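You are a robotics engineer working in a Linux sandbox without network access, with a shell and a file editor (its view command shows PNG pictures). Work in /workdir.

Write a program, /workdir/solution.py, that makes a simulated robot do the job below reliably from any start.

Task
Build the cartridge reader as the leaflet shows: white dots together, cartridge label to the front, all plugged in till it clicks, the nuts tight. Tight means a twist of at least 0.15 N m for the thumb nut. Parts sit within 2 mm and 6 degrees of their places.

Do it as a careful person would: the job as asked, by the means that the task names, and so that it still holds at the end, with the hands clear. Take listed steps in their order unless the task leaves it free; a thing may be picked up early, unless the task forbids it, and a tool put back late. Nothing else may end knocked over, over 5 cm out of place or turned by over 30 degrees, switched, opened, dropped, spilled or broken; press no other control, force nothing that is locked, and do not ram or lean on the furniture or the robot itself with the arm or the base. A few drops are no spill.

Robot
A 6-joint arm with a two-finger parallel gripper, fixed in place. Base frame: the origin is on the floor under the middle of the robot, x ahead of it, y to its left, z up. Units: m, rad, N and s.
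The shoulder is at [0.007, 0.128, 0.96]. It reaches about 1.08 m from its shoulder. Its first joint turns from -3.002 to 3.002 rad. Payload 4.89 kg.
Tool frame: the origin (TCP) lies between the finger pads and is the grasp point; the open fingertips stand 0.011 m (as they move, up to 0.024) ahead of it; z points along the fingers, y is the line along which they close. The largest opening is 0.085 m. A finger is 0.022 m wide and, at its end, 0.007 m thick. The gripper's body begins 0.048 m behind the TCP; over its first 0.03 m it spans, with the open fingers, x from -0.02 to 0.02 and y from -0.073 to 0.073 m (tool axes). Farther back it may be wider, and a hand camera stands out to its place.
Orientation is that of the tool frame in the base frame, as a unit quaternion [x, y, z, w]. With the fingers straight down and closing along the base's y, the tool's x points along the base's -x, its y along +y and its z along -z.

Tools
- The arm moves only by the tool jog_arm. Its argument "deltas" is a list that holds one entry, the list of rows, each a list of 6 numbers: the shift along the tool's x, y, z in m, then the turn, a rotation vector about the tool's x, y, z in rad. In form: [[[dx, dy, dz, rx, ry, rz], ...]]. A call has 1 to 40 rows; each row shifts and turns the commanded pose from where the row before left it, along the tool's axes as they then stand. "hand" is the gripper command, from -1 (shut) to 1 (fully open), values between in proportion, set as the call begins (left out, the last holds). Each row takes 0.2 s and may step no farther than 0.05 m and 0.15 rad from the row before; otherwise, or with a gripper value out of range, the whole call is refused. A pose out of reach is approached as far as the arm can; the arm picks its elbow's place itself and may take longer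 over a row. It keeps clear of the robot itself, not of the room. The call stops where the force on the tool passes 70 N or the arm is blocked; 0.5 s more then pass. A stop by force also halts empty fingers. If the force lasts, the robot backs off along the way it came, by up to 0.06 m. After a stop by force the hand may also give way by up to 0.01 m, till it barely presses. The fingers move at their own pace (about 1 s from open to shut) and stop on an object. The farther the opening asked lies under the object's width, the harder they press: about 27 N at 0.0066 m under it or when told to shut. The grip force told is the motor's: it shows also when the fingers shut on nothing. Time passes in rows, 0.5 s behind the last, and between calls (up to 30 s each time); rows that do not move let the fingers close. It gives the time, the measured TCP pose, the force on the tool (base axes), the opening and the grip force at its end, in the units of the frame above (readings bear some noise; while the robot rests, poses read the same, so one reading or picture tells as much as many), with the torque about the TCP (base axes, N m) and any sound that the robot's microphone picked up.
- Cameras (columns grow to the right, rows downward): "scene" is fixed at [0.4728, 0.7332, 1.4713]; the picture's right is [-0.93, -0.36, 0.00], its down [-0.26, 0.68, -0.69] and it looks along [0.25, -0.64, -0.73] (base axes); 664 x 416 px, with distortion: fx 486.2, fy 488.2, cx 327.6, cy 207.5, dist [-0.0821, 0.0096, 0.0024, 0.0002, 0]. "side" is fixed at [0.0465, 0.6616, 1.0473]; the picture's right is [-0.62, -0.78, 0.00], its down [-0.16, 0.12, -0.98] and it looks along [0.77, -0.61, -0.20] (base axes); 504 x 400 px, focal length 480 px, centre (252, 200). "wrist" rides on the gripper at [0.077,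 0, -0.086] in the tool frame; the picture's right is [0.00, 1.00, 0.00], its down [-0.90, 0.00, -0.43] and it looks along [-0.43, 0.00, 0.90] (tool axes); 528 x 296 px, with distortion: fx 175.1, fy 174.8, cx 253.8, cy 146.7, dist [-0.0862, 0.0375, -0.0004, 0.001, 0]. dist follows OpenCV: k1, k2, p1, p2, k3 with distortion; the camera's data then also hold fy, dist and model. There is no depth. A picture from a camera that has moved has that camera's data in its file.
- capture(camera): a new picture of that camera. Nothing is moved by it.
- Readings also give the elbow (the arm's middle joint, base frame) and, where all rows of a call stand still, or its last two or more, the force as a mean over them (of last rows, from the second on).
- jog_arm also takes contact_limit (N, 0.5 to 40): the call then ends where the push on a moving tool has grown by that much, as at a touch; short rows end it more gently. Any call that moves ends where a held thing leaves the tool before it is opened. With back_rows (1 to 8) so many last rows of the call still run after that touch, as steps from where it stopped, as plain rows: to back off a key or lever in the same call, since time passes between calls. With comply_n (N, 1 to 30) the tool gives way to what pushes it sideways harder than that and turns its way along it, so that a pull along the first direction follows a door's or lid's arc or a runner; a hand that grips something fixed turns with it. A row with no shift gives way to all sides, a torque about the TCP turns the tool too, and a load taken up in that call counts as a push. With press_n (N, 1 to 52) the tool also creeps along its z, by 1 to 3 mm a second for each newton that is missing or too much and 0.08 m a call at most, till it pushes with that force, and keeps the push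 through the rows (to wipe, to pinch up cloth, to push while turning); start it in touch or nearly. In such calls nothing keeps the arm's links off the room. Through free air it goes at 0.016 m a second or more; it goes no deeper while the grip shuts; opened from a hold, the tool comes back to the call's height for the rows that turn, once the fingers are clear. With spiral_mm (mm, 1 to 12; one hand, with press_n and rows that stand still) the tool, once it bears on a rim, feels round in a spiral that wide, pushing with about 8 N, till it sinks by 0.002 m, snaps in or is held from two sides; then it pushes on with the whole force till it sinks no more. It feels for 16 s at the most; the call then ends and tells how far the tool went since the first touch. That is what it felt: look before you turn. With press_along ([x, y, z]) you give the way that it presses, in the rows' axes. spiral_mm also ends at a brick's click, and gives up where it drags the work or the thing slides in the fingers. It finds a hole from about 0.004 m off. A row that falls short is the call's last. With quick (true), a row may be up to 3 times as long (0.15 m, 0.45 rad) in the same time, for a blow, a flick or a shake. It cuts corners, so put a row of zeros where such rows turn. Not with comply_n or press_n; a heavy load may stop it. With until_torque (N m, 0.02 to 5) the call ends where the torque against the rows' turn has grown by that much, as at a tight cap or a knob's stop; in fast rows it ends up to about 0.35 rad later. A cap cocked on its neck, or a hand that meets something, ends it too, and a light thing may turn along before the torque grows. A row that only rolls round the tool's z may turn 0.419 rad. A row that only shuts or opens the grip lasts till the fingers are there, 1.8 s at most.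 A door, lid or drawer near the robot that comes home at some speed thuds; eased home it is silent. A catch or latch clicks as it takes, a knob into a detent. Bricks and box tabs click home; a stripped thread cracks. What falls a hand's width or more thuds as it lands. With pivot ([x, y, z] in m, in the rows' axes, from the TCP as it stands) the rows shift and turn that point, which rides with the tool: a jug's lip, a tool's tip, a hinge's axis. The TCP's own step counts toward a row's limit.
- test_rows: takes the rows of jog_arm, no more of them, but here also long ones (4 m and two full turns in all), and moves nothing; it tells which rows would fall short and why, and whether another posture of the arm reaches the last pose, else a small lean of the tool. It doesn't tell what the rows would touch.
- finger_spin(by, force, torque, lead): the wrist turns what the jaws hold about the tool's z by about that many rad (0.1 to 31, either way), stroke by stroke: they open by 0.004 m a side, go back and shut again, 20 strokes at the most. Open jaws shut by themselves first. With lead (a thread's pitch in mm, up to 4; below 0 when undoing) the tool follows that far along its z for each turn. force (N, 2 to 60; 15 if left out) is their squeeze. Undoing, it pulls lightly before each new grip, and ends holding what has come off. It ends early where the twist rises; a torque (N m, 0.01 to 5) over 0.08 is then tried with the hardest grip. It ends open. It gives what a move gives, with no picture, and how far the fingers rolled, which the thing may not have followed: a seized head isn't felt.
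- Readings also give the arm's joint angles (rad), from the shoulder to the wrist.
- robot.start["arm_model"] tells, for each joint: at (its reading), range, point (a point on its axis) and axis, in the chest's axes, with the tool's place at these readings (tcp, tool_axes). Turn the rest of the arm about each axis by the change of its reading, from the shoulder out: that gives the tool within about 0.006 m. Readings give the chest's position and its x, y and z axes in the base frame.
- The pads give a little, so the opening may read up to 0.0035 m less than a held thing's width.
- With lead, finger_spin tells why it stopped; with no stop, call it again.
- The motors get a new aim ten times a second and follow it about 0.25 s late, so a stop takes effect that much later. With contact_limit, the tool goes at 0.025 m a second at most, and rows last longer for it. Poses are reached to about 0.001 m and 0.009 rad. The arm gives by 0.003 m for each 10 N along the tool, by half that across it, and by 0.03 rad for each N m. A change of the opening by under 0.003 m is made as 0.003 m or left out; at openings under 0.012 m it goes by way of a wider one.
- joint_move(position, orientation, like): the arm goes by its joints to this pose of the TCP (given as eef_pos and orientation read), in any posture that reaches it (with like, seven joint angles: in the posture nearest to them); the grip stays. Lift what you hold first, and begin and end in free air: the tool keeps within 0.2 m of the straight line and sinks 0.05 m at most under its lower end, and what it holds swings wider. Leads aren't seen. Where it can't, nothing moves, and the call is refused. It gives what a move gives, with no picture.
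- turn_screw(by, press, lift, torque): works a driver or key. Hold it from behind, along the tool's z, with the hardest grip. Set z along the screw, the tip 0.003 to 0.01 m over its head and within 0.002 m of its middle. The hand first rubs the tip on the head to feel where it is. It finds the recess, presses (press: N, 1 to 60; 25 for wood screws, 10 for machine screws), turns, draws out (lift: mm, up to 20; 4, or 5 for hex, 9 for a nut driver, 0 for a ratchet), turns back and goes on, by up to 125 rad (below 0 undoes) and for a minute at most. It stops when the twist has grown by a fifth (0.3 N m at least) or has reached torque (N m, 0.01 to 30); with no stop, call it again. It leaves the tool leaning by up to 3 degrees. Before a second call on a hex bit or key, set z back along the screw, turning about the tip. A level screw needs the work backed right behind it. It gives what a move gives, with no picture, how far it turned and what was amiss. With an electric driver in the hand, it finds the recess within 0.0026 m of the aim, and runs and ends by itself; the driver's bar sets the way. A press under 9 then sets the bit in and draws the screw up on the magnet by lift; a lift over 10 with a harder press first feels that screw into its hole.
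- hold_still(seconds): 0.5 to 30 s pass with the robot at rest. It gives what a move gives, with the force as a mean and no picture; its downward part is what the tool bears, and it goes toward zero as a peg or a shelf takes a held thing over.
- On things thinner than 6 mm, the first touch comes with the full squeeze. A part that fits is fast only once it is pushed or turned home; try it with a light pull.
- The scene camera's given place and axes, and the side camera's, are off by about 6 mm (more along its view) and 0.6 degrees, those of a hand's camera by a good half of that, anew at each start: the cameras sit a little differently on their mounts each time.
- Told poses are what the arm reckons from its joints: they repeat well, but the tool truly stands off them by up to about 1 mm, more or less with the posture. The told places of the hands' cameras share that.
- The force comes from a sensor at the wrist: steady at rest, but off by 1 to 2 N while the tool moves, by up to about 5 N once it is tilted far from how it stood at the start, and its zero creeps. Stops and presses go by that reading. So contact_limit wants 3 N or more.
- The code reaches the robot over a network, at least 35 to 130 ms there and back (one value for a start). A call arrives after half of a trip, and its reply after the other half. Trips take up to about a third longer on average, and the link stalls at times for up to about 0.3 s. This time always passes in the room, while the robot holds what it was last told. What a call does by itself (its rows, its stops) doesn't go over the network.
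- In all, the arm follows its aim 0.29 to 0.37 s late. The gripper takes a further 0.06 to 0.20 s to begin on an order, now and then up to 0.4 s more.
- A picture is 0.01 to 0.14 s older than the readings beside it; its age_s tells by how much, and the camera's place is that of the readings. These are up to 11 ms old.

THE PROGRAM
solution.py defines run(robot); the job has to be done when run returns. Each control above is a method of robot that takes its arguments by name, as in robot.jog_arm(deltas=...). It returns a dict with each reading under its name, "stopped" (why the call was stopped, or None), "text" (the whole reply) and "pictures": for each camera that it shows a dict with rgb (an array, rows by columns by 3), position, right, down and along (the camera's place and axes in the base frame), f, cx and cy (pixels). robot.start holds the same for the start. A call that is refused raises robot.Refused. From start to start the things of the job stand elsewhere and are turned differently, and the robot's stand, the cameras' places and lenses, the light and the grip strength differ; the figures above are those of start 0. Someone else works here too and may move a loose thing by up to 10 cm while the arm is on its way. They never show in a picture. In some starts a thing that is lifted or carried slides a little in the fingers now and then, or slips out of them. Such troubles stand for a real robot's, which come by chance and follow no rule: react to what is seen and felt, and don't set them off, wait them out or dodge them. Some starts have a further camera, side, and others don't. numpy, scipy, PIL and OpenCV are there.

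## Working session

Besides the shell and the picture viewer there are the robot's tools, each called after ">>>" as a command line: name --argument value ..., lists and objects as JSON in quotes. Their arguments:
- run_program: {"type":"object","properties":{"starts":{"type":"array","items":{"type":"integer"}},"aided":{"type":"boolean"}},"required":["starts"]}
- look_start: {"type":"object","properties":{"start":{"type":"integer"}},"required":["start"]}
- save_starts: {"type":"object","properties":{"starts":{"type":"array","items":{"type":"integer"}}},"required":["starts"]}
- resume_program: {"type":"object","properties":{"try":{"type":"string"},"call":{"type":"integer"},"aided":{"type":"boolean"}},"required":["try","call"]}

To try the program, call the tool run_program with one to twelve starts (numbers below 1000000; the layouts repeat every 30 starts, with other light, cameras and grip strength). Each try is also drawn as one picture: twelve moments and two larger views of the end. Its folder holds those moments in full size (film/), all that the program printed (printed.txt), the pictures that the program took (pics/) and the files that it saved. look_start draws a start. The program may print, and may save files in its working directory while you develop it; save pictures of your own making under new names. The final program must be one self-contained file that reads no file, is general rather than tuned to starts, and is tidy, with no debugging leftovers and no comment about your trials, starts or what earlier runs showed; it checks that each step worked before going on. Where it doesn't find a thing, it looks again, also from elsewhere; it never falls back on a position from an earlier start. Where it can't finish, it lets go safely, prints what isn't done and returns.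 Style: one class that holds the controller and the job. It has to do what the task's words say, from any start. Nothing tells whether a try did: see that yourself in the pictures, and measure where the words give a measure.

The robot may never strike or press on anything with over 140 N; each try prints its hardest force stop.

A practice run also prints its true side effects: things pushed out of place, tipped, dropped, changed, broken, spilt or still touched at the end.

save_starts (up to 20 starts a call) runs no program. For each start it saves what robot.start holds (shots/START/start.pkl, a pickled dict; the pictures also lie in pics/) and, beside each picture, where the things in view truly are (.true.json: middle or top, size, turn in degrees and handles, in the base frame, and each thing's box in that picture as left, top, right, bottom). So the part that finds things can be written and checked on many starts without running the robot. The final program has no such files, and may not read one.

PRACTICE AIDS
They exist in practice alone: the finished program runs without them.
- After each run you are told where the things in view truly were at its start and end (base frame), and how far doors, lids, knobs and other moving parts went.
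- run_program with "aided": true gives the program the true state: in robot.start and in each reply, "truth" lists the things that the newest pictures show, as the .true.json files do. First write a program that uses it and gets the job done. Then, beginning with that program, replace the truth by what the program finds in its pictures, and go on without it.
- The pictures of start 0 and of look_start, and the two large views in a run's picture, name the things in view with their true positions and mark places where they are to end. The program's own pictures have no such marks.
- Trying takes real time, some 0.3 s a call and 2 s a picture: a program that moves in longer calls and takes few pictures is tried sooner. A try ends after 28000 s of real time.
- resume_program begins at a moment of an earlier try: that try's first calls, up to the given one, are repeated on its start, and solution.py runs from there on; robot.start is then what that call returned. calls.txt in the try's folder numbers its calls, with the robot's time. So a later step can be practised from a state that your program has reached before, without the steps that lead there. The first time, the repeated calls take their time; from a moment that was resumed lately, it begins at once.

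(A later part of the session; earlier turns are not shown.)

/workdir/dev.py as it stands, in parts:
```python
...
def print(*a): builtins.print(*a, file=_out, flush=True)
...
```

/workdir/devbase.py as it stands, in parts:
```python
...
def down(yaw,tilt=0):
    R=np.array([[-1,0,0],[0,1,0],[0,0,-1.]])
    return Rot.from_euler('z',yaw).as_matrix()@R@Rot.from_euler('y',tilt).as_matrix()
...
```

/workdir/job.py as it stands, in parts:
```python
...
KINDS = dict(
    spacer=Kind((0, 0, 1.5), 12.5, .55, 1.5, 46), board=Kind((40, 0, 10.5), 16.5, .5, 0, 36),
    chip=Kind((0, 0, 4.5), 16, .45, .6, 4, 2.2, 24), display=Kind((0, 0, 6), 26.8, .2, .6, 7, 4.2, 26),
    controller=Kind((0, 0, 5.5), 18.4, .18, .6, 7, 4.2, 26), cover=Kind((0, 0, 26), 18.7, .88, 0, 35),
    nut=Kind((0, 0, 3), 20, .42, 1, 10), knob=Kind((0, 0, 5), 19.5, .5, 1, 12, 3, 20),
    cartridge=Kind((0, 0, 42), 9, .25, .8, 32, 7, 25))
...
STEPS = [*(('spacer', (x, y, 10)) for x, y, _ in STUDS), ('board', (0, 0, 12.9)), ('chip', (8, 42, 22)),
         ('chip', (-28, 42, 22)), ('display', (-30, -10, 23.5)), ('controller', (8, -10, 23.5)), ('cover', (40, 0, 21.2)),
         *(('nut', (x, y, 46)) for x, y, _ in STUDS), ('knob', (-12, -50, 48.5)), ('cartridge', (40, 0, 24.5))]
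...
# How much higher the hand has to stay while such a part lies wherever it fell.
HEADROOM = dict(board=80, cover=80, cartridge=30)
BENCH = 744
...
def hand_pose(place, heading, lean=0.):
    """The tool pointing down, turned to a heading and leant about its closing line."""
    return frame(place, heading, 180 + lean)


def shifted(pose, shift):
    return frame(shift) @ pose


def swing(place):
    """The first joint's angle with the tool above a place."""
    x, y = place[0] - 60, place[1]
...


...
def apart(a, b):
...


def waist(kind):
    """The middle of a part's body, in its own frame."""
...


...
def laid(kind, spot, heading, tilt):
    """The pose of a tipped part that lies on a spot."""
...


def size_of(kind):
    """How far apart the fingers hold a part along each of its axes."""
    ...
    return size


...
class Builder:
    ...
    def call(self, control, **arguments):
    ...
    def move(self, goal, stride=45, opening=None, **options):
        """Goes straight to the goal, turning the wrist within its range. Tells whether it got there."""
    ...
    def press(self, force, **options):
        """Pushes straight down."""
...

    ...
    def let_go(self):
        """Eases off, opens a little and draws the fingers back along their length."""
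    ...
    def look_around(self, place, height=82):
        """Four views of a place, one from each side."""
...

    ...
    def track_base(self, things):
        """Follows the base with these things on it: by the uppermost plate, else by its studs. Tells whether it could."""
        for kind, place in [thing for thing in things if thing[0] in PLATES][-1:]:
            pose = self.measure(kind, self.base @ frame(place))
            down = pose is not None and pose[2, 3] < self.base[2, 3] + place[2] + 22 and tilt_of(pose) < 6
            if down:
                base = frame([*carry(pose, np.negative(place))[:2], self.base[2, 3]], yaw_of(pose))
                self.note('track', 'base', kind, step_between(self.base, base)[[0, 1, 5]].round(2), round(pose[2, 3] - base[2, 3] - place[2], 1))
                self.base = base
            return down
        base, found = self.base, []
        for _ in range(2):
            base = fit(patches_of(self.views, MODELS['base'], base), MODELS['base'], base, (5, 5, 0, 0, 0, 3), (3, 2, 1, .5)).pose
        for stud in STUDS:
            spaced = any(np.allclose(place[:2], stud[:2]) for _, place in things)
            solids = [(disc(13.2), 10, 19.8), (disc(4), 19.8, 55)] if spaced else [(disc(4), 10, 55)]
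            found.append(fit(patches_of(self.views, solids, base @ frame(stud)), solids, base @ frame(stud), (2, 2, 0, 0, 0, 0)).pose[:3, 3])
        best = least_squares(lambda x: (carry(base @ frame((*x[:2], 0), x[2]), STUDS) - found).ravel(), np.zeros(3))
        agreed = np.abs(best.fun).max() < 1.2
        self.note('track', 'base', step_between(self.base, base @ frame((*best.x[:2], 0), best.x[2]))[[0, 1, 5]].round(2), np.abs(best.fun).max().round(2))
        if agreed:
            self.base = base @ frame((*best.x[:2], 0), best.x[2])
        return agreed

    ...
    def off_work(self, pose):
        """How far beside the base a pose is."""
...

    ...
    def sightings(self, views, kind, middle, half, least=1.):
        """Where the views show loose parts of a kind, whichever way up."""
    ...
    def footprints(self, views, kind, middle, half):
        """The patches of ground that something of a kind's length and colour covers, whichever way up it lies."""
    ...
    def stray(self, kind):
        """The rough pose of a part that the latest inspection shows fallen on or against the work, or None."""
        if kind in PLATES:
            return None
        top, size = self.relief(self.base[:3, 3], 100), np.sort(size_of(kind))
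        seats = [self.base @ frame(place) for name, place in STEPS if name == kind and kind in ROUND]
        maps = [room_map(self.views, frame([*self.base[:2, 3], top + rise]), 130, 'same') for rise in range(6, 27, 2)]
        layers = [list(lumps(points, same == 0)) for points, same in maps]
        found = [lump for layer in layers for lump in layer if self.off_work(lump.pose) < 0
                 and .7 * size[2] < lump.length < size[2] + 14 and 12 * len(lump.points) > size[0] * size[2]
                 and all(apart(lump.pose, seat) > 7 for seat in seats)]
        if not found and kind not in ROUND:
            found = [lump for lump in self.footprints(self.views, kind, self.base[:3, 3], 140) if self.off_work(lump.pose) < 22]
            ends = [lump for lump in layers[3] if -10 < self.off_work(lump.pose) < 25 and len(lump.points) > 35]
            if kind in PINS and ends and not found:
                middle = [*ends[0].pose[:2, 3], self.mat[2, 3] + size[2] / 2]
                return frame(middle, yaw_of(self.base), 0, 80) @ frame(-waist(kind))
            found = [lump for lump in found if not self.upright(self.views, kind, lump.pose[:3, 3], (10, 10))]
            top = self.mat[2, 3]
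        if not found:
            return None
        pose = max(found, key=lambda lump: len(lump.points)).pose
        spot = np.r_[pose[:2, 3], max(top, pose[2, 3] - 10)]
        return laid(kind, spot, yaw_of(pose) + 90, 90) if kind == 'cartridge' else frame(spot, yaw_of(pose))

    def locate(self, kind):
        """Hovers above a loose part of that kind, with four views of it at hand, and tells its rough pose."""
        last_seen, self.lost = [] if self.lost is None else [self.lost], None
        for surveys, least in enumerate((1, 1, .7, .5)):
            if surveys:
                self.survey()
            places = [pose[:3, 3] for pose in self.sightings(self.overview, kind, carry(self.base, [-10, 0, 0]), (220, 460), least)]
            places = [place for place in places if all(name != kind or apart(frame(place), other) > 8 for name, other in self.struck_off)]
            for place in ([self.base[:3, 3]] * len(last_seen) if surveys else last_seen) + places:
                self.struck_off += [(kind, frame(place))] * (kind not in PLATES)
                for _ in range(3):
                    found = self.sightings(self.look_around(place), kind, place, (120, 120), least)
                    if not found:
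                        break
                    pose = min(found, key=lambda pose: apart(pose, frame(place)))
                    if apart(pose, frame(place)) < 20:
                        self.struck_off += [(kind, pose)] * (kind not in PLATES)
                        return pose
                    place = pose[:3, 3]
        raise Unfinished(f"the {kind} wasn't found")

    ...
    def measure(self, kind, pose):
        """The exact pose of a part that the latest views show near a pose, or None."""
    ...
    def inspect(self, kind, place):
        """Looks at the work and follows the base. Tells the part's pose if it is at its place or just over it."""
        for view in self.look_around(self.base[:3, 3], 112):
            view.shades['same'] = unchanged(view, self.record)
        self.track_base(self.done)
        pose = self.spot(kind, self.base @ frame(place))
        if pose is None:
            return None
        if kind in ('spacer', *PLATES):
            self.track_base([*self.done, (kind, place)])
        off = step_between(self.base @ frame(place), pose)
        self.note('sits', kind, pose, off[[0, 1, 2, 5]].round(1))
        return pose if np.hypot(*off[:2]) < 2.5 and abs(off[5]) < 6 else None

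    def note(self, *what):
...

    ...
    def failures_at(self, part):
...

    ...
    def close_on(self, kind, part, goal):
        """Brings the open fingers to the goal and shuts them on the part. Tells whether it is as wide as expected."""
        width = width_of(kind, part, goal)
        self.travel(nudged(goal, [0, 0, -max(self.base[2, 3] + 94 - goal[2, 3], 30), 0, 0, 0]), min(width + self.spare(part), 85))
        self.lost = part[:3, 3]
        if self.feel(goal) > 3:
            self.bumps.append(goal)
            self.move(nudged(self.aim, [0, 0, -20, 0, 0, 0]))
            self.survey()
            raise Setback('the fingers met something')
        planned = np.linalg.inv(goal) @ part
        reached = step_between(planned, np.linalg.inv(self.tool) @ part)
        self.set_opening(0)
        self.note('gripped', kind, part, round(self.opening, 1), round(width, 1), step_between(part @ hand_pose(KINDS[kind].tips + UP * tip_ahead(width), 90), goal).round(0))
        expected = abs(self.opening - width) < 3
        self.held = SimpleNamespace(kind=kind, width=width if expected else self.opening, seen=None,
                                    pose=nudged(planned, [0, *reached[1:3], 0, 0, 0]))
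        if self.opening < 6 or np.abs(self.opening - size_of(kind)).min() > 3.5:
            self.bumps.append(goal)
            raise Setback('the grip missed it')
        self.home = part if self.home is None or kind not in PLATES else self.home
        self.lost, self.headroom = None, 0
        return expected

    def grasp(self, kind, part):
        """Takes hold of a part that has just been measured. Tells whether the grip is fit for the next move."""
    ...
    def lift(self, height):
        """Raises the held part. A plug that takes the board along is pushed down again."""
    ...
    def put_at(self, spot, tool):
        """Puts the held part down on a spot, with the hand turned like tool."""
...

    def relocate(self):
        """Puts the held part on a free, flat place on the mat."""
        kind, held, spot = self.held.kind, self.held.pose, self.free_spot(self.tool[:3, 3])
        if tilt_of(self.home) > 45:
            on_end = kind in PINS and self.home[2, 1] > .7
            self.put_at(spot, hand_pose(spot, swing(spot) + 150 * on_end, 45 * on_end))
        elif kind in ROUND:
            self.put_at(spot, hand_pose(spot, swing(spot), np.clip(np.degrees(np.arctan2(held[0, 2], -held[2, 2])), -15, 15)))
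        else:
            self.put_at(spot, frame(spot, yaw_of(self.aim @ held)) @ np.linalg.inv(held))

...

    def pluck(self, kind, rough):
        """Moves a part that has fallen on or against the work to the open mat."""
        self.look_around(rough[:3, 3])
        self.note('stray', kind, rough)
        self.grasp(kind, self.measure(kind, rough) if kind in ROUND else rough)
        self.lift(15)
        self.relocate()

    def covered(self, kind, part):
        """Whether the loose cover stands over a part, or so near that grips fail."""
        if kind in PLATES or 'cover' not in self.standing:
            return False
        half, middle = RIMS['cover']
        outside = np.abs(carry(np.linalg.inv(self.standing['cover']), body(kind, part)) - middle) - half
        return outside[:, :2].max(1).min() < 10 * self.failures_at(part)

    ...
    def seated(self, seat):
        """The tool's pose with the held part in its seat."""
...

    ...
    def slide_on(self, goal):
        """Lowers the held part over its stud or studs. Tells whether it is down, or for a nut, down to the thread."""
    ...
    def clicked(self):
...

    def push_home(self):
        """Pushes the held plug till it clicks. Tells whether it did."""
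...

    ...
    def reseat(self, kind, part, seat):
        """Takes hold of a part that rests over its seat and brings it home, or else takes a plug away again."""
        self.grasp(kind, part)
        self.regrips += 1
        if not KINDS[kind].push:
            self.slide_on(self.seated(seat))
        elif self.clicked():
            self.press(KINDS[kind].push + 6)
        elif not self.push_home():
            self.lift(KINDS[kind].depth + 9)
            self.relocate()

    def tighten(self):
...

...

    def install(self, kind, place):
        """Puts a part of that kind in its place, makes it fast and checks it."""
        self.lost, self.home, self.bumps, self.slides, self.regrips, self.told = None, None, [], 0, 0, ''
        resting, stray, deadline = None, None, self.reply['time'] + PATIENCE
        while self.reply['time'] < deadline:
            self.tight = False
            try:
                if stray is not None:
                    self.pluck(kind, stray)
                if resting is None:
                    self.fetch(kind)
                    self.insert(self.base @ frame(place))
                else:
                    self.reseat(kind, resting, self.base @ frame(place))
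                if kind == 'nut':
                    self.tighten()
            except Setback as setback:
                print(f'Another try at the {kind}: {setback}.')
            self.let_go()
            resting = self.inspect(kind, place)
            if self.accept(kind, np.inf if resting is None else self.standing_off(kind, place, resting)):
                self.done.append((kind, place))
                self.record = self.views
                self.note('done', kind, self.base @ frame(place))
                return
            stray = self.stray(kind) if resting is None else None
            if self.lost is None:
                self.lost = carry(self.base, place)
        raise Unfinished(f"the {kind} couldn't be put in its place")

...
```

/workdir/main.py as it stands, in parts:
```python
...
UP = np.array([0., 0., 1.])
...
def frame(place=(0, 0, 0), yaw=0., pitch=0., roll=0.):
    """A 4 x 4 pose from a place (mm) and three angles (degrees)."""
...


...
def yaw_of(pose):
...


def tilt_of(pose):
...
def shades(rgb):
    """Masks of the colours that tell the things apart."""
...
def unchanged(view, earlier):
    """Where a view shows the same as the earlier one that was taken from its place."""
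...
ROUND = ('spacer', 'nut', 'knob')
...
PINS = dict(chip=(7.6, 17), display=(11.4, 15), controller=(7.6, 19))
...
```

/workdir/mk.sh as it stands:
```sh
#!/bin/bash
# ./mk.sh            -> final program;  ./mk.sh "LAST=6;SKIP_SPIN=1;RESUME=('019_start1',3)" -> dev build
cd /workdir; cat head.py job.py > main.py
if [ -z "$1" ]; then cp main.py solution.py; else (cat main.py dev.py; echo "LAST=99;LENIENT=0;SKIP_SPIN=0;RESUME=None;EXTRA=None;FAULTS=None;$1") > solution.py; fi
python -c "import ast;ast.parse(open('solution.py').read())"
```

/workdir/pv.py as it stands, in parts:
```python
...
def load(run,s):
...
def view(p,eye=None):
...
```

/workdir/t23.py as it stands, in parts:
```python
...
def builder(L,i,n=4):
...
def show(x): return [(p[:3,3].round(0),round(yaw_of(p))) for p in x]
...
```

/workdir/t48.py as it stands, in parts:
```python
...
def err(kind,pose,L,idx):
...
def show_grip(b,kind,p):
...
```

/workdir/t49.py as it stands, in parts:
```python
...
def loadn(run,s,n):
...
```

View /workdir/v/a.png

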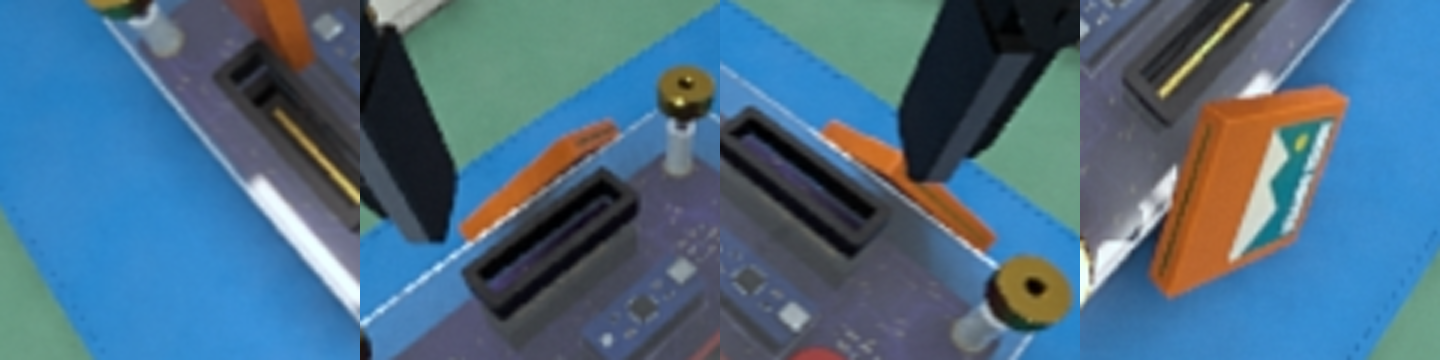

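```bash
cd /workdir; python - <<'E'
s=open('job.py').read()
def rep(a,b):
    global s
    assert s.count(a)==1,(s.count(a),a)
    s=s.replace(a,b)
rep("cartridge=30)","cartridge=50)")
rep("place[2] + 22 and tilt_of(pose) < 6","place[2] + (22 if kind == 'board' else 10) and tilt_of(pose) < 6")
a=s.index("        found = [lump for layer in layers for lump in layer if"); b=s.index("    def locate(")
s=s[:a]+'''        for lump in layers[1] if kind == 'cartridge' else ():
            if lump.length > 30 and lump.width < 26 and self.off_work(lump.pose) < 25:
                return frame([*lump.pose[:2, 3], self.base[2, 3] + 6], yaw_of(lump.pose))
        found = [lump for layer in layers for lump in layer if self.off_work(lump.pose) < 0
                 and .7 * size[2] < lump.length < size[2] + 14 and 12 * len(lump.points) > size[0] * size[2]
                 and all(apart(lump.pose, seat) > 7 for seat in seats)]
        if not found and kind not in ROUND:
            top = self.mat[2, 3]
            found = [lump for lump in self.footprints(self.views, kind, self.base[:3, 3], 140) if self.off_work(lump.pose) < 22]
        for lump in layers[3] if kind in PINS and not found else ():
            if len(lump.points) > 35 and -10 < self.off_work(lump.pose) < 25:
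                return frame([*lump.pose[:2, 3], top + size[2] / 2], yaw_of(self.base), 0, 80) @ frame(-waist(kind))
        if not found:
            return None
        pose = max(found, key=lambda lump: len(lump.points)).pose
        spot = np.r_[pose[:2, 3], max(top, pose[2, 3] - 10)]
        return laid(kind, spot, yaw_of(pose) + 90, 90) if kind == 'cartridge' else frame(spot, yaw_of(pose))

'''+s[b:]
rep('''            view.shades['same'] = unchanged(view, self.record)
''','''            orange = cv2.morphologyEx(np.uint8(view.shades['orange']), cv2.MORPH_CLOSE, np.ones((25, 25), np.uint8))
            view.shades['same'] = 1 - orange if kind == 'cartridge' else unchanged(view, self.record)
''')
rep("-max(self.base[2, 3] + 94 - goal[2, 3], 30)","-max(self.base[2, 3] + 94 + self.headroom - goal[2, 3], 30)")
rep('''    def relocate(self):
        """Puts the held part on a free, flat place on the mat."""
''','''    def relocate(self, topple=False):
        """Puts the held part on a free, flat place; if asked so askew that it lies down."""
''')
rep('''        if tilt_of(self.home) > 45:
            on_end = kind in PINS and self.home[2, 1] > .7
            self.put_at(spot, hand_pose(spot, swing(spot) + 150 * on_end, 45 * on_end))
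''','''        if topple:
            self.put_at(spot, hand_pose(spot, swing(spot) + 90, 30) @ frame(roll=20))
        elif tilt_of(self.home) > 45:
            self.put_at(spot, hand_pose(spot, swing(spot)))
''')
a=s.index("    def pluck("); b=s.index("    def covered(")
s=s[:a]+'''    def pluck(self, kind, rough):
        """Moves a part that has fallen on or against the work to the open mat, unless it turns out to lie free."""
        self.lost, views = rough[:3, 3], self.look_around(rough[:3, 3])
        self.note('stray', kind, rough)
        if self.off_work(rough) < 0 or not self.sightings(views, kind, self.lost, (45, 45)):
            self.grasp(kind, self.measure(kind, rough) if kind in ROUND else rough)
            self.lift(15)
            self.relocate(topple=kind not in ROUND and rough[2, size_of(kind).argmax()] > .7)

'''+s[b:]
rep('''        if not KINDS[kind].push:
            self.slide_on(self.seated(seat))
        elif self.clicked():
            self.press(KINDS[kind].push + 6)
        elif not self.push_home():
''','''        if self.clicked():
            self.press(KINDS[kind].push + 6)
        elif not (self.push_home() if KINDS[kind].push else self.slide_on(self.seated(seat)) or self.regrips < 3):
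''')
rep("or else takes a plug away again","or else takes it away again")
rep('''                if stray is not None:
''','''                if stray is not None and self.failures_at(stray) < 5:
''')
rep('''                if kind == 'nut':
                    self.tighten()
''','''                if kind == 'nut' and self.held:
                    self.tighten()
''')
rep("if self.clicked():\n            self.press(KINDS[kind].push + 6)","if KINDS[kind].push and self.clicked():\n            self.press(KINDS[kind].push + 6)")
open('job.py','w').write(s)
d=open('dev.py').read()
d=d.replace('''    def install(self, kind, place):
        try:''','''    def install(self, kind, place):
        if kind == 'knob' and RECHECK:
            n = self.rng.integers(2); seat = self.base @ frame(STEPS[10 + n][1])
            try:
                self.look_around(self.base[:3, 3], 112); self.grasp('nut', seat); self.held = None
                print('RECHECK', n); self.call('finger_spin', by=1, lead=.8, torque=.16); print(self.reply['text'].split('\\n')[:2], self.reply['text'].split('\\n')[-3:])
            except Setback as s: print('RECHECK failed', s); self.let_go()
            self.move(shifted(self.aim, UP * 35), 12)
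        try:''')
open('dev.py','w').write(d)
E
sed -i 's/FAULTS=None;/FAULTS=None;RECHECK=0;/' mk.sh; ./mk.sh "SKIP_SPIN=1"; grep -n "finger_" runs/034*/out.txt | cut -c1-400; export OPENBLAS_NUM_THREADS=1
cat > t52.py <<'E'
from t49 import *
import glob,re
def cartridge_same(b):
    for v in b.views: v.shades['same']=1-cv2.morphologyEx(np.uint8(v.shades['orange']),cv2.MORPH_CLOSE,np.ones((25,25),np.uint8))
for run,s,i in (('036',67,219),('033',38,332),('033',42,336)):
    L=loadn(run,s,i+12)
    for k in (i,i+4):
      b=builder(L,k); cartridge_same(b); p=b.stray('cartridge'); print(s,k,'stray',None if p is None else err('cartridge',p,L,range(k-3,k+1)))
      if p is not None: show_grip(b,'cartridge',p); print('   sightings',len(b.sightings(b.views,'cartridge',p[:3,3],(45,45))))
for s in (72,73,75,76,77):
    L=load('036',s); k=len(L)-1; b=builder(L,k); cartridge_same(b); print(s,b.spot('cartridge',b.base@frame(STEPS[-1][1])) is not None)
L=loadn('036',74,112); b=builder(L,110); print(show(b.sightings(b.views,'display',np.array([652,71,763.]),(45,45))))
E
python t52.py
```

```text
67 219 stray None
67 223 stray (array([-13.6,  -3.8,  -0.3]), -28, 0, 127)
      grip w 9.0 tips rel [ 0.   0.  18.3] lean 0 False
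   sightings 1
38 332 stray (array([-15.4,   3.4,   7.9]), 2, 0, 148)
      grip w 9.0 tips rel [ 0.   0.  18.3] lean 0 False
   sightings 0
38 336 stray (array([ -6.4,  -3.3, -22.7]), -88, 90, 148)
      grip w 58.0 tips rel [ 8.   0.  -3.1] lean 0 False
   sightings 0
42 336 stray (array([-3.3, -1.2, -8.2]), -2, 90, 87)
      grip w 51.5 tips rel [-17.5  -4.   -3.1] lean 0 False
   sightings 1
42 340 stray (array([-2.9,  0.3, -6.2]), -4, 90, 87)
      grip w 51.5 tips rel [-17.7  -3.5  -5.1] lean 0 False
   sightings 1
     note ['score', 'cartridge', '0.65', '0.06']
72 True
     note ['score', 'cartridge', '0.63', '0.06']
73 True
     note ['score', 'cartridge', '0.63', '0.06']
75 True
     note ['score', 'cartridge', '0.7', '0.0']
76 True
     note ['score', 'cartridge', '0.69', '0.06']
77 True
[(array([641.,  78., 743.]), -170)]
```

```bash
cd /workdir; python - <<'E'
s=open('job.py').read()
s=s.replace("if self.off_work(rough) < 0 or not self.sightings(views, kind, self.lost, (45, 45)):","if kind not in PINS or self.off_work(rough) < 0 or not self.sightings(views, kind, self.lost, (45, 45)):")
open('job.py','w').write(s)
E
./mk.sh "RECHECK=1;FAULTS=lambda r:[['chip'],['cartridge'],['controller'],['cartridge'],['display'],['chip','cartridge']][r.integers(6)]"; cp job.py job_v8.py; cp head.py head_v8.py
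```

```text
(no output)
```

>>> run_program --starts '[83,84,85,86,87,88,89,90,91,92,93,94]' --aided true

```text
start 83: the program ran to its end; ended at 1915 s after 907 calls; force stops 0; side effects: none; picture: runs/037_start83/film.png
truly, at the start (base frame, m): spacer middle [0.605, 0.159, 0.749], turned 72.0 degrees; spacer middle [0.604, 0.074, 0.749], turned 119.0 degrees; spacer middle [0.564, 0.189, 0.746], turned -97.0 degrees; spacer middle [0.586, 0.236, 0.749], turned 40.0 degrees; reader board middle [0.8, 0.351, 0.771], turned -90.0 degrees; clear cover middle [0.826, -0.079, 0.759], turned 165.0 degrees; memory chip middle [0.677, 0.259, 0.748], turned 22.0 degrees; memory chip middle [0.583, 0.306, 0.748], turned -21.0 degrees; controller module middle [0.685, 0.361, 0.751], turned -90.0 degrees; display module middle [0.589, 0.368, 0.75], turned 67.0 degrees; thumb nut middle [0.685, -0.004, 0.75], turned -90.0 degrees; thumb nut middle [0.685, -0.059, 0.75], turned -90.0 degrees; thumb nut middle [0.644, 0.003, 0.75], turned 77.0 degrees; thumb nut middle [0.625, -0.059, 0.75], turned -90.0 degrees; menu knob middle [0.618, -0.223, 0.747], turned 131.0 degrees; game cartridge middle [0.685, -0.126, 0.773], turned -90.0 degrees
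truly, at the end (base frame, m): reader board middle [0.736, 0.137, 0.784], turned -90.0 degrees; clear cover middle [0.736, 0.137, 0.782], turned -90.0 degrees; memory chip middle [0.744, 0.179, 0.77], turned -90.0 degrees; memory chip middle [0.708, 0.179, 0.77], turned -90.0 degrees; controller module middle [0.744, 0.127, 0.774], turned -90.0 degrees; display module middle [0.706, 0.127, 0.774], turned -90.0 degrees; thumb nut middle [0.683, 0.062, 0.796], turned -115.0 degrees; thumb nut middle [0.788, 0.212, 0.796], turned -96.0 degrees; thumb nut middle [0.684, 0.212, 0.796], turned 47.0 degrees; thumb nut middle [0.787, 0.062, 0.796], turned -117.0 degrees; menu knob middle [0.724, 0.087, 0.8], turned 126.0 degrees; game cartridge middle [0.642, 0.286, 0.773], turned -105.0 degrees; reader base middle [0.736, 0.137, 0.772], turned -90.0 degrees; reader kit mat middle [0.725, 0.136, 0.746], turned -90.0 degrees; cartridge reader leaflet middle [1.064, 0.187, 0.873], turned -82.0 degrees

start 84: the program ran to its end; ended at 2698 s after 1478 calls; force stops 0; side effects: none; picture: runs/037_start84/film.png
truly, at the start (base frame, m): spacer middle [0.535, 0.174, 0.749], turned 55.0 degrees; spacer middle [0.581, 0.191, 0.749], turned -25.0 degrees; spacer middle [0.582, -0.008, 0.749], turned 89.0 degrees; spacer middle [0.541, 0.025, 0.749], turned 145.0 degrees; reader board middle [0.761, 0.291, 0.768], turned -179.0 degrees; clear cover middle [0.792, -0.128, 0.761], turned 76.0 degrees; memory chip middle [0.622, 0.207, 0.748], turned 139.0 degrees; memory chip middle [0.573, 0.278, 0.748], turned 152.0 degrees; controller module middle [0.635, 0.311, 0.751], turned -90.0 degrees; display module middle [0.55, 0.33, 0.75], turned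 -6.0 degrees; thumb nut middle [0.618, -0.049, 0.75], turned 85.0 degrees; thumb nut middle [0.635, -0.109, 0.75], turned -90.0 degrees; thumb nut middle [0.575, -0.054, 0.75], turned -90.0 degrees; thumb nut middle [0.575, -0.109, 0.75], turned -90.0 degrees; menu knob middle [0.718, -0.257, 0.747], turned 6.0 degrees; game cartridge middle [0.635, -0.176, 0.773], turned -90.0 degrees
truly, at the end (base frame, m): spacer middle [0.634, 0.011, 0.759], turned 60.0 degrees; spacer middle [0.738, 0.012, 0.759], turned -17.0 degrees; spacer middle [0.738, 0.162, 0.759], turned 145.0 degrees; reader board middle [0.686, 0.087, 0.784], turned -90.0 degrees; clear cover middle [0.686, 0.087, 0.782], turned -90.0 degrees; memory chip middle [0.694, 0.129, 0.77], turned -90.0 degrees; memory chip middle [0.668, 0.101, 0.77], turned 17.0 degrees; controller module middle [0.694, 0.076, 0.774], turned -90.0 degrees; display module middle [0.656, 0.077, 0.774], turned -90.0 degrees; thumb nut middle [0.634, 0.011, 0.796], turned 48.0 degrees; thumb nut middle [0.737, 0.162, 0.796], turned -98.0 degrees; thumb nut middle [0.633, 0.161, 0.796], turned -123.0 degrees; thumb nut middle [0.738, 0.012, 0.796], turned -129.0 degrees; menu knob middle [0.675, 0.036, 0.8], turned 3.0 degrees; game cartridge middle [0.726, 0.087, 0.798], turned -90.0 degrees; reader base middle [0.686, 0.087, 0.772], turned -90.0 degrees

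start 85: the program ran to its end; ended at 1777 s after 823 calls; force stops 0; side effects: none; picture: runs/037_start85/film.png
truly, at the start (base frame, m): spacer middle [0.487, 0.151, 0.749], turned 152.0 degrees; spacer middle [0.487, 0.055, 0.749], turned -78.0 degrees; spacer middle [0.535, -0.031, 0.749], turned 1.0 degrees; spacer middle [0.467, -0.122, 0.745], turned -9.0 degrees; reader board middle [0.72, 0.262, 0.771], turned 144.0 degrees; clear cover middle [0.7, -0.179, 0.761], turned -90.0 degrees; memory chip middle [0.585, 0.164, 0.748], turned -89.0 degrees; memory chip middle [0.53, 0.045, 0.748], turned 4.0 degrees; controller module middle [0.574, 0.255, 0.751], turned 136.0 degrees; display module middle [0.494, 0.328, 0.75], turned 104.0 degrees; thumb nut middle [0.595, -0.088, 0.75], turned 94.0 degrees; thumb nut middle [0.585, -0.159, 0.75], turned -90.0 degrees; thumb nut middle [0.518, -0.095, 0.75], turned 54.0 degrees; thumb nut middle [0.525, -0.159, 0.75], turned -90.0 degrees; menu knob middle [0.477, -0.34, 0.747], turned 96.0 degrees; game cartridge middle [0.585, -0.226, 0.773], turned -90.0 degrees
truly, at the end (base frame, m): reader board middle [0.637, 0.036, 0.784], turned -90.0 degrees; clear cover middle [0.637, 0.036, 0.782], turned -90.0 degrees; memory chip middle [0.608, 0.078, 0.77], turned -90.0 degrees; memory chip middle [0.644, 0.078, 0.77], turned -90.0 degrees; controller module middle [0.645, 0.026, 0.775], turned -90.0 degrees; display module middle [0.607, 0.026, 0.774], turned -90.0 degrees; thumb nut middle [0.688, -0.039, 0.796], turned 103.0 degrees; thumb nut middle [0.688, 0.111, 0.796], turned -102.0 degrees; thumb nut middle [0.584, -0.039, 0.796], turned -63.0 degrees; thumb nut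 middle [0.584, 0.111, 0.796], turned -135.0 degrees; menu knob middle [0.625, -0.014, 0.8], turned 102.0 degrees; game cartridge middle [0.677, 0.036, 0.798], turned -90.0 degrees; reader base middle [0.636, 0.036, 0.772], turned -90.0 degrees; reader kit mat middle [0.626, 0.036, 0.746], turned -90.0 degrees; cartridge reader leaflet middle [0.95, -0.041, 0.873], turned -91.0 degrees

start 86: the program ran to its end; ended at 1729 s after 807 calls; force stops 0; side effects: none; picture: runs/037_start86/film.png
truly, at the start (base frame, m): spacer middle [0.731, -0.024, 0.749], turned -39.0 degrees; spacer middle [0.682, 0.213, 0.749], turned -41.0 degrees; spacer middle [0.65, 0.098, 0.749], turned 165.0 degrees; spacer middle [0.638, 0.005, 0.749], turned 33.0 degrees; reader board middle [0.85, 0.301, 0.771], turned -90.0 degrees; clear cover middle [0.85, -0.129, 0.761], turned -90.0 degrees; memory chip middle [0.735, 0.236, 0.748], turned -90.0 degrees; memory chip middle [0.63, 0.242, 0.746], turned 88.0 degrees; controller module middle [0.648, 0.408, 0.75], turned 26.0 degrees; display module middle [0.742, 0.364, 0.75], turned -20.0 degrees; thumb nut middle [0.748, -0.067, 0.75], turned 179.0 degrees; thumb nut middle [0.735, -0.109, 0.75], turned -90.0 degrees; thumb nut middle [0.657, -0.056, 0.75], turned 9.0 degrees; thumb nut middle [0.675, -0.109, 0.75], turned -90.0 degrees; menu knob middle [0.646, -0.162, 0.751], turned -144.0 degrees; game cartridge middle [0.735, -0.176, 0.773], turned -90.0 degrees
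truly, at the end (base frame, m): spacer middle [0.734, 0.162, 0.759], turned -4.0 degrees; spacer middle [0.838, 0.011, 0.759], turned -32.0 degrees; spacer middle [0.733, 0.012, 0.759], turned 156.0 degrees; spacer middle [0.838, 0.161, 0.759], turned 35.0 degrees; reader board middle [0.786, 0.087, 0.784], turned -90.0 degrees; clear cover middle [0.786, 0.087, 0.782], turned -90.0 degrees; memory chip middle [0.794, 0.129, 0.77], turned -90.0 degrees; memory chip middle [0.758, 0.129, 0.77], turned -90.0 degrees; controller module middle [0.794, 0.076, 0.774], turned -90.0 degrees; display module middle [0.756, 0.077, 0.774], turned -90.0 degrees; thumb nut middle [0.734, 0.162, 0.796], turned 142.0 degrees; thumb nut middle [0.838, 0.162, 0.796], turned -100.0 degrees; thumb nut middle [0.837, 0.012, 0.796], turned -30.0 degrees; thumb nut middle [0.733, 0.012, 0.796], turned -125.0 degrees; menu knob middle [0.774, 0.037, 0.8], turned -142.0 degrees; game cartridge middle [0.826, 0.087, 0.798], turned -90.0 degrees

start 87: the program ran to its end; ended at 1544 s after 715 calls; force stops 0; side effects: none; picture: runs/037_start87/film.png
truly, at the start (base frame, m): spacer middle [0.477, 0.068, 0.749], turned 82.0 degrees; spacer middle [0.478, 0.126, 0.749], turned -72.0 degrees; spacer middle [0.483, 0.014, 0.749], turned 4.0 degrees; spacer middle [0.536, 0.0, 0.749], turned 21.0 degrees; reader board middle [0.716, 0.233, 0.771], turned 159.0 degrees; clear cover middle [0.7, -0.179, 0.761], turned -90.0 degrees; memory chip middle [0.587, 0.155, 0.748], turned -17.0 degrees; memory chip middle [0.472, 0.183, 0.748], turned -138.0 degrees; controller module middle [0.585, 0.261, 0.751], turned -90.0 degrees; display module middle [0.494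, 0.302, 0.75], turned 82.0 degrees; thumb nut middle [0.585, -0.104, 0.75], turned -90.0 degrees; thumb nut middle [0.585, -0.159, 0.75], turned -90.0 degrees; thumb nut middle [0.525, -0.104, 0.75], turned -90.0 degrees; thumb nut middle [0.505, -0.179, 0.75], turned -53.0 degrees; menu knob middle [0.702, -0.316, 0.747], turned 25.0 degrees; game cartridge middle [0.585, -0.226, 0.773], turned -90.0 degrees
truly, at the end (base frame, m): spacer middle [0.583, 0.111, 0.759], turned 90.0 degrees; spacer middle [0.688, -0.039, 0.759], turned -68.0 degrees; spacer middle [0.584, -0.04, 0.759], turned 4.0 degrees; spacer middle [0.688, 0.11, 0.759], turned 15.0 degrees; reader board middle [0.636, 0.036, 0.784], turned -90.0 degrees; clear cover middle [0.636, 0.036, 0.782], turned -90.0 degrees; memory chip middle [0.644, 0.078, 0.77], turned -90.0 degrees; memory chip middle [0.608, 0.078, 0.77], turned -90.0 degrees; controller module middle [0.644, 0.026, 0.774], turned -90.0 degrees; display module middle [0.606, 0.026, 0.774], turned -90.0 degrees; thumb nut middle [0.687, 0.111, 0.796], turned -127.0 degrees; thumb nut middle [0.583, 0.111, 0.796], turned -165.0 degrees; thumb nut middle [0.687, -0.039, 0.796], turned -130.0 degrees; thumb nut middle [0.583, -0.039, 0.796], turned -83.0 degrees; menu knob middle [0.624, -0.014, 0.8], turned 19.0 degrees; game cartridge middle [0.676, 0.036, 0.798], turned -90.0 degrees

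start 88: the program ran to its end; ended at 1614 s after 701 calls; force stops 0; side effects: none; picture: runs/037_start88/film.png
truly, at the start (base frame, m): spacer middle [0.615, 0.228, 0.745], turned 90.0 degrees; spacer middle [0.64, 0.074, 0.749], turned 76.0 degrees; spacer middle [0.634, 0.386, 0.749], turned -16.0 degrees; spacer middle [0.635, 0.111, 0.749], turned 119.0 degrees; reader board middle [0.85, 0.401, 0.771], turned -90.0 degrees; clear cover middle [0.878, -0.023, 0.761], turned -63.0 degrees; memory chip middle [0.722, 0.35, 0.748], turned 19.0 degrees; memory chip middle [0.686, 0.285, 0.748], turned 116.0 degrees; controller module middle [0.749, 0.457, 0.751], turned -153.0 degrees; display module middle [0.675, 0.411, 0.75], turned -90.0 degrees; thumb nut middle [0.726, 0.033, 0.75], turned 8.0 degrees; thumb nut middle [0.735, -0.009, 0.75], turned -90.0 degrees; thumb nut middle [0.675, 0.046, 0.75], turned -90.0 degrees; thumb nut middle [0.691, -0.023, 0.75], turned -104.0 degrees; menu knob middle [0.63, -0.125, 0.751], turned 161.0 degrees; game cartridge middle [0.735, -0.076, 0.773], turned -90.0 degrees
truly, at the end (base frame, m): spacer middle [0.838, 0.111, 0.759], turned 111.0 degrees; spacer middle [0.838, 0.261, 0.759], turned 63.0 degrees; spacer middle [0.734, 0.262, 0.759], turned -24.0 degrees; spacer middle [0.734, 0.112, 0.759], turned 113.0 degrees; reader board middle [0.786, 0.186, 0.784], turned -90.0 degrees; clear cover middle [0.786, 0.187, 0.782], turned -90.0 degrees; memory chip middle [0.794, 0.228, 0.77], turned -90.0 degrees; memory chip middle [0.758, 0.229, 0.77], turned -90.0 degrees; controller module middle [0.794, 0.176, 0.774], turned -90.0 degrees; display module middle [0.756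, 0.176, 0.774], turned -90.0 degrees; thumb nut middle [0.837, 0.111, 0.796], turned -18.0 degrees; thumb nut middle [0.838, 0.261, 0.796], turned -91.0 degrees; thumb nut middle [0.734, 0.262, 0.796], turned 119.0 degrees; thumb nut middle [0.733, 0.112, 0.796], turned -141.0 degrees; menu knob middle [0.774, 0.137, 0.8], turned 166.0 degrees; game cartridge middle [0.826, 0.186, 0.798], turned -90.0 degrees

start 89: the program ran to its end; ended at 1821 s after 830 calls; force stops 0; side effects: none; picture: runs/037_start89/film.png
truly, at the start (base frame, m): spacer middle [0.637, 0.117, 0.749], turned -137.0 degrees; spacer middle [0.584, 0.067, 0.749], turned -119.0 degrees; spacer middle [0.597, 0.229, 0.749], turned -174.0 degrees; spacer middle [0.644, 0.15, 0.749], turned -151.0 degrees; reader board middle [0.8, 0.351, 0.771], turned -90.0 degrees; clear cover middle [0.8, -0.079, 0.761], turned -90.0 degrees; memory chip middle [0.685, 0.286, 0.748], turned -90.0 degrees; memory chip middle [0.59, 0.14, 0.748], turned -130.0 degrees; controller module middle [0.604, 0.422, 0.751], turned -169.0 degrees; display module middle [0.581, 0.361, 0.748], turned 83.0 degrees; thumb nut middle [0.685, -0.004, 0.75], turned -90.0 degrees; thumb nut middle [0.685, -0.059, 0.75], turned -90.0 degrees; thumb nut middle [0.608, 0.002, 0.75], turned -125.0 degrees; thumb nut middle [0.625, -0.059, 0.75], turned -90.0 degrees; menu knob middle [0.73, -0.252, 0.747], turned -72.0 degrees; game cartridge middle [0.685, -0.126, 0.773], turned -90.0 degrees
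truly, at the end (base frame, m): spacer middle [0.787, 0.061, 0.759], turned -139.0 degrees; spacer middle [0.684, 0.211, 0.759], turned -122.0 degrees; spacer middle [0.683, 0.061, 0.759], turned 172.0 degrees; spacer middle [0.787, 0.211, 0.759], turned -156.0 degrees; reader board middle [0.735, 0.136, 0.784], turned -90.0 degrees; clear cover middle [0.736, 0.135, 0.782], turned -90.0 degrees; memory chip middle [0.707, 0.178, 0.77], turned -90.0 degrees; memory chip middle [0.743, 0.178, 0.77], turned -90.0 degrees; controller module middle [0.743, 0.125, 0.774], turned -90.0 degrees; display module middle [0.705, 0.125, 0.774], turned -90.0 degrees; thumb nut middle [0.787, 0.211, 0.796], turned -115.0 degrees; thumb nut middle [0.787, 0.061, 0.796], turned -91.0 degrees; thumb nut middle [0.683, 0.211, 0.796], turned -162.0 degrees; thumb nut middle [0.683, 0.061, 0.796], turned -121.0 degrees; menu knob middle [0.723, 0.086, 0.8], turned -73.0 degrees; game cartridge middle [0.775, 0.136, 0.798], turned -90.0 degrees

start 90: the program ran to its end; ended at 1674 s after 762 calls; force stops 0; side effects: none; picture: runs/037_start90/film.png
truly, at the start (base frame, m): spacer middle [0.648, 0.058, 0.749], turned 158.0 degrees; spacer middle [0.75, 0.329, 0.749], turned -7.0 degrees; spacer middle [0.64, 0.336, 0.749], turned -124.0 degrees; spacer middle [0.629, 0.142, 0.749], turned -65.0 degrees; reader board middle [0.875, 0.376, 0.771], turned 93.0 degrees; clear cover middle [0.85, -0.079, 0.761], turned -90.0 degrees; memory chip middle [0.745, 0.274, 0.748], turned -118.0 degrees; memory chip middle [0.63, 0.282, 0.748], turned 67.0 degrees; controller module middle [0.623, 0.393, 0.748], turned 81.0 degrees; display module middle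 [0.742, 0.37, 0.75], turned -172.0 degrees; thumb nut middle [0.745, -0.011, 0.75], turned -73.0 degrees; thumb nut middle [0.735, -0.059, 0.75], turned -90.0 degrees; thumb nut middle [0.675, -0.004, 0.75], turned -90.0 degrees; thumb nut middle [0.675, -0.059, 0.75], turned -90.0 degrees; menu knob middle [0.763, -0.192, 0.75], turned -162.0 degrees; game cartridge middle [0.735, -0.126, 0.773], turned -90.0 degrees
truly, at the end (base frame, m): spacer middle [0.838, 0.061, 0.759], turned -7.0 degrees; spacer middle [0.735, 0.212, 0.759], turned -121.0 degrees; spacer middle [0.734, 0.062, 0.759], turned -67.0 degrees; reader board middle [0.786, 0.137, 0.784], turned -90.0 degrees; clear cover middle [0.786, 0.137, 0.782], turned -90.0 degrees; memory chip middle [0.759, 0.179, 0.77], turned -90.0 degrees; memory chip middle [0.795, 0.179, 0.77], turned -90.0 degrees; controller module middle [0.794, 0.126, 0.774], turned -90.0 degrees; display module middle [0.756, 0.127, 0.774], turned -90.0 degrees; thumb nut middle [0.837, 0.061, 0.796], turned -115.0 degrees; thumb nut middle [0.838, 0.211, 0.796], turned -96.0 degrees; thumb nut middle [0.734, 0.212, 0.796], turned -117.0 degrees; thumb nut middle [0.733, 0.062, 0.796], turned -121.0 degrees; menu knob middle [0.774, 0.087, 0.8], turned -102.0 degrees; game cartridge middle [0.827, 0.137, 0.798], turned -90.0 degrees; reader base middle [0.786, 0.137, 0.772], turned -90.0 degrees

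start 91: the program ran to its end; ended at 2076 s after 1037 calls; force stops 0; side effects: none; picture: runs/037_start91/film.png
truly, at the start (base frame, m): spacer middle [0.569, -0.116, 0.747], turned 132.0 degrees; spacer middle [0.621, 0.228, 0.749], turned 100.0 degrees; spacer middle [0.571, 0.108, 0.748], turned 92.0 degrees; spacer middle [0.567, 0.004, 0.745], turned 76.0 degrees; reader board middle [0.8, 0.251, 0.771], turned -90.0 degrees; clear cover middle [0.825, -0.192, 0.759], turned -172.0 degrees; memory chip middle [0.685, 0.186, 0.748], turned -90.0 degrees; memory chip middle [0.582, 0.185, 0.748], turned -162.0 degrees; controller module middle [0.568, 0.25, 0.75], turned 142.0 degrees; display module middle [0.664, 0.254, 0.75], turned 13.0 degrees; thumb nut middle [0.667, -0.121, 0.75], turned -161.0 degrees; thumb nut middle [0.685, -0.159, 0.75], turned -90.0 degrees; thumb nut middle [0.625, -0.104, 0.75], turned -90.0 degrees; thumb nut middle [0.637, -0.171, 0.75], turned 137.0 degrees; menu knob middle [0.651, -0.334, 0.747], turned -112.0 degrees; game cartridge middle [0.685, -0.226, 0.773], turned -90.0 degrees
truly, at the end (base frame, m): spacer middle [0.797, -0.042, 0.759], turned 114.0 degrees; spacer middle [0.795, 0.108, 0.759], turned 87.0 degrees; spacer middle [0.693, -0.043, 0.759], turned 93.0 degrees; spacer middle [0.691, 0.107, 0.759], turned -68.0 degrees; reader board middle [0.744, 0.032, 0.784], turned -89.0 degrees; clear cover middle [0.744, 0.032, 0.782], turned -89.0 degrees; memory chip middle [0.752, 0.074, 0.77], turned -89.0 degrees; memory chip middle [0.716, 0.074, 0.77], turned -89.0 degrees; controller module middle [0.752, 0.022, 0.774], turned -89.0 degrees; display module middle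 [0.714, 0.021, 0.774], turned -89.0 degrees; thumb nut middle [0.795, 0.108, 0.796], turned -92.0 degrees; thumb nut middle [0.796, -0.042, 0.796], turned -98.0 degrees; thumb nut middle [0.691, 0.107, 0.796], turned -122.0 degrees; thumb nut middle [0.692, -0.043, 0.796], turned 93.0 degrees; menu knob middle [0.733, -0.018, 0.8], turned -107.0 degrees; game cartridge middle [0.784, 0.032, 0.798], turned -90.0 degrees

start 92: the program ran to its end; ended at 1568 s after 715 calls; force stops 0; side effects: none; picture: runs/037_start92/film.png
truly, at the start (base frame, m): spacer middle [0.574, 0.068, 0.749], turned -139.0 degrees; spacer middle [0.521, 0.0, 0.747], turned 109.0 degrees; spacer middle [0.542, 0.047, 0.749], turned 145.0 degrees; spacer middle [0.56, -0.017, 0.749], turned 76.0 degrees; reader board middle [0.762, 0.262, 0.768], turned -179.0 degrees; clear cover middle [0.777, -0.177, 0.761], turned 108.0 degrees; memory chip middle [0.635, 0.186, 0.748], turned -90.0 degrees; memory chip middle [0.53, 0.186, 0.748], turned -162.0 degrees; controller module middle [0.635, 0.261, 0.751], turned -90.0 degrees; display module middle [0.515, 0.33, 0.748], turned -46.0 degrees; thumb nut middle [0.635, -0.104, 0.75], turned -90.0 degrees; thumb nut middle [0.635, -0.159, 0.75], turned -90.0 degrees; thumb nut middle [0.58, -0.115, 0.75], turned 25.0 degrees; thumb nut middle [0.565, -0.172, 0.75], turned 130.0 degrees; menu knob middle [0.687, -0.322, 0.747], turned -117.0 degrees; game cartridge middle [0.635, -0.226, 0.773], turned -90.0 degrees
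truly, at the end (base frame, m): spacer middle [0.632, 0.11, 0.759], turned -72.0 degrees; spacer middle [0.736, 0.111, 0.759], turned 92.0 degrees; spacer middle [0.634, -0.04, 0.759], turned 150.0 degrees; spacer middle [0.738, -0.039, 0.759], turned 75.0 degrees; reader board middle [0.685, 0.035, 0.784], turned -89.0 degrees; clear cover middle [0.685, 0.035, 0.782], turned -89.0 degrees; memory chip middle [0.692, 0.077, 0.77], turned -89.0 degrees; memory chip middle [0.656, 0.077, 0.77], turned -89.0 degrees; controller module middle [0.693, 0.025, 0.774], turned -89.0 degrees; display module middle [0.655, 0.025, 0.774], turned -89.0 degrees; thumb nut middle [0.632, 0.11, 0.796], turned 108.0 degrees; thumb nut middle [0.736, 0.111, 0.796], turned -103.0 degrees; thumb nut middle [0.738, -0.039, 0.796], turned 1.0 degrees; thumb nut middle [0.634, -0.04, 0.796], turned 87.0 degrees; menu knob middle [0.674, -0.015, 0.8], turned -110.0 degrees; game cartridge middle [0.725, 0.036, 0.798], turned -89.0 degrees

start 93: the program ran to its end; ended at 1637 s after 750 calls; force stops 0; side effects: none; picture: runs/037_start93/film.png
truly, at the start (base frame, m): spacer middle [0.52, 0.039, 0.749], turned -3.0 degrees; spacer middle [0.495, 0.15, 0.749], turned 140.0 degrees; spacer middle [0.584, -0.022, 0.749], turned -87.0 degrees; spacer middle [0.468, 0.216, 0.747], turned -170.0 degrees; reader board middle [0.714, 0.356, 0.771], turned 11.0 degrees; clear cover middle [0.7, -0.129, 0.761], turned -90.0 degrees; memory chip middle [0.608, 0.199, 0.748], turned -163.0 degrees; memory chip middle [0.467, -0.005, 0.747], turned 12.0 degrees; controller module middle [0.585, 0.311, 0.751], turned -90.0 degrees; display module middle [0.489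, 0.342, 0.75], turned 102.0 degrees; thumb nut middle [0.585, -0.054, 0.75], turned -90.0 degrees; thumb nut middle [0.569, -0.116, 0.75], turned -47.0 degrees; thumb nut middle [0.525, -0.054, 0.75], turned -90.0 degrees; thumb nut middle [0.525, -0.109, 0.75], turned -90.0 degrees; menu knob middle [0.495, -0.168, 0.751], turned -164.0 degrees; game cartridge middle [0.585, -0.176, 0.773], turned -90.0 degrees
truly, at the end (base frame, m): spacer middle [0.584, 0.161, 0.759], turned 30.0 degrees; spacer middle [0.688, 0.161, 0.759], turned 146.0 degrees; spacer middle [0.689, 0.011, 0.759], turned -41.0 degrees; spacer middle [0.585, 0.011, 0.759], turned -152.0 degrees; reader board middle [0.637, 0.086, 0.784], turned -90.0 degrees; clear cover middle [0.637, 0.086, 0.782], turned -90.0 degrees; memory chip middle [0.645, 0.128, 0.77], turned -90.0 degrees; memory chip middle [0.609, 0.128, 0.77], turned -90.0 degrees; controller module middle [0.645, 0.075, 0.774], turned -90.0 degrees; display module middle [0.607, 0.075, 0.774], turned -90.0 degrees; thumb nut middle [0.688, 0.161, 0.796], turned -123.0 degrees; thumb nut middle [0.688, 0.011, 0.796], turned -81.0 degrees; thumb nut middle [0.584, 0.161, 0.796], turned -125.0 degrees; thumb nut middle [0.584, 0.011, 0.796], turned -136.0 degrees; menu knob middle [0.625, 0.036, 0.8], turned -157.0 degrees; game cartridge middle [0.66, 0.038, 0.819], turned -89.0 degrees

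start 94: the program ran to its end; ended at 1672 s after 763 calls; force stops 0; side effects: none; picture: runs/037_start94/film.png
truly, at the start (base frame, m): spacer middle [0.766, 0.299, 0.749], turned 34.0 degrees; spacer middle [0.768, -0.044, 0.749], turned 25.0 degrees; spacer middle [0.63, 0.171, 0.749], turned -118.0 degrees; spacer middle [0.617, 0.013, 0.745], turned -31.0 degrees; reader board middle [0.85, 0.301, 0.771], turned -90.0 degrees; clear cover middle [0.862, -0.103, 0.761], turned 92.0 degrees; memory chip middle [0.76, 0.215, 0.748], turned -71.0 degrees; memory chip middle [0.699, 0.231, 0.748], turned -11.0 degrees; controller module middle [0.735, 0.311, 0.751], turned -90.0 degrees; display module middle [0.615, 0.317, 0.749], turned -10.0 degrees; thumb nut middle [0.735, -0.054, 0.75], turned -90.0 degrees; thumb nut middle [0.735, -0.109, 0.75], turned -90.0 degrees; thumb nut middle [0.693, -0.043, 0.75], turned 115.0 degrees; thumb nut middle [0.675, -0.109, 0.75], turned -90.0 degrees; menu knob middle [0.642, -0.168, 0.751], turned 139.0 degrees; game cartridge middle [0.735, -0.176, 0.773], turned -90.0 degrees
truly, at the end (base frame, m): spacer middle [0.838, 0.162, 0.759], turned 37.0 degrees; spacer middle [0.839, 0.012, 0.759], turned 24.0 degrees; spacer middle [0.734, 0.161, 0.759], turned -111.0 degrees; spacer middle [0.734, 0.011, 0.759], turned -37.0 degrees; reader board middle [0.787, 0.086, 0.784], turned -90.0 degrees; clear cover middle [0.787, 0.086, 0.782], turned -90.0 degrees; memory chip middle [0.795, 0.128, 0.77], turned -90.0 degrees; memory chip middle [0.759, 0.128, 0.77], turned -90.0 degrees; controller module middle [0.795, 0.076, 0.774], turned -90.0 degrees; display module middle [0.757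, 0.076, 0.774], turned -90.0 degrees; thumb nut middle [0.838, 0.011, 0.796], turned -116.0 degrees; thumb nut middle [0.734, 0.161, 0.796], turned -95.0 degrees; thumb nut middle [0.838, 0.161, 0.796], turned 78.0 degrees; thumb nut middle [0.734, 0.011, 0.796], turned -123.0 degrees; menu knob middle [0.775, 0.036, 0.8], turned 141.0 degrees; game cartridge middle [0.791, -0.055, 0.77], turned 97.0 degrees
```

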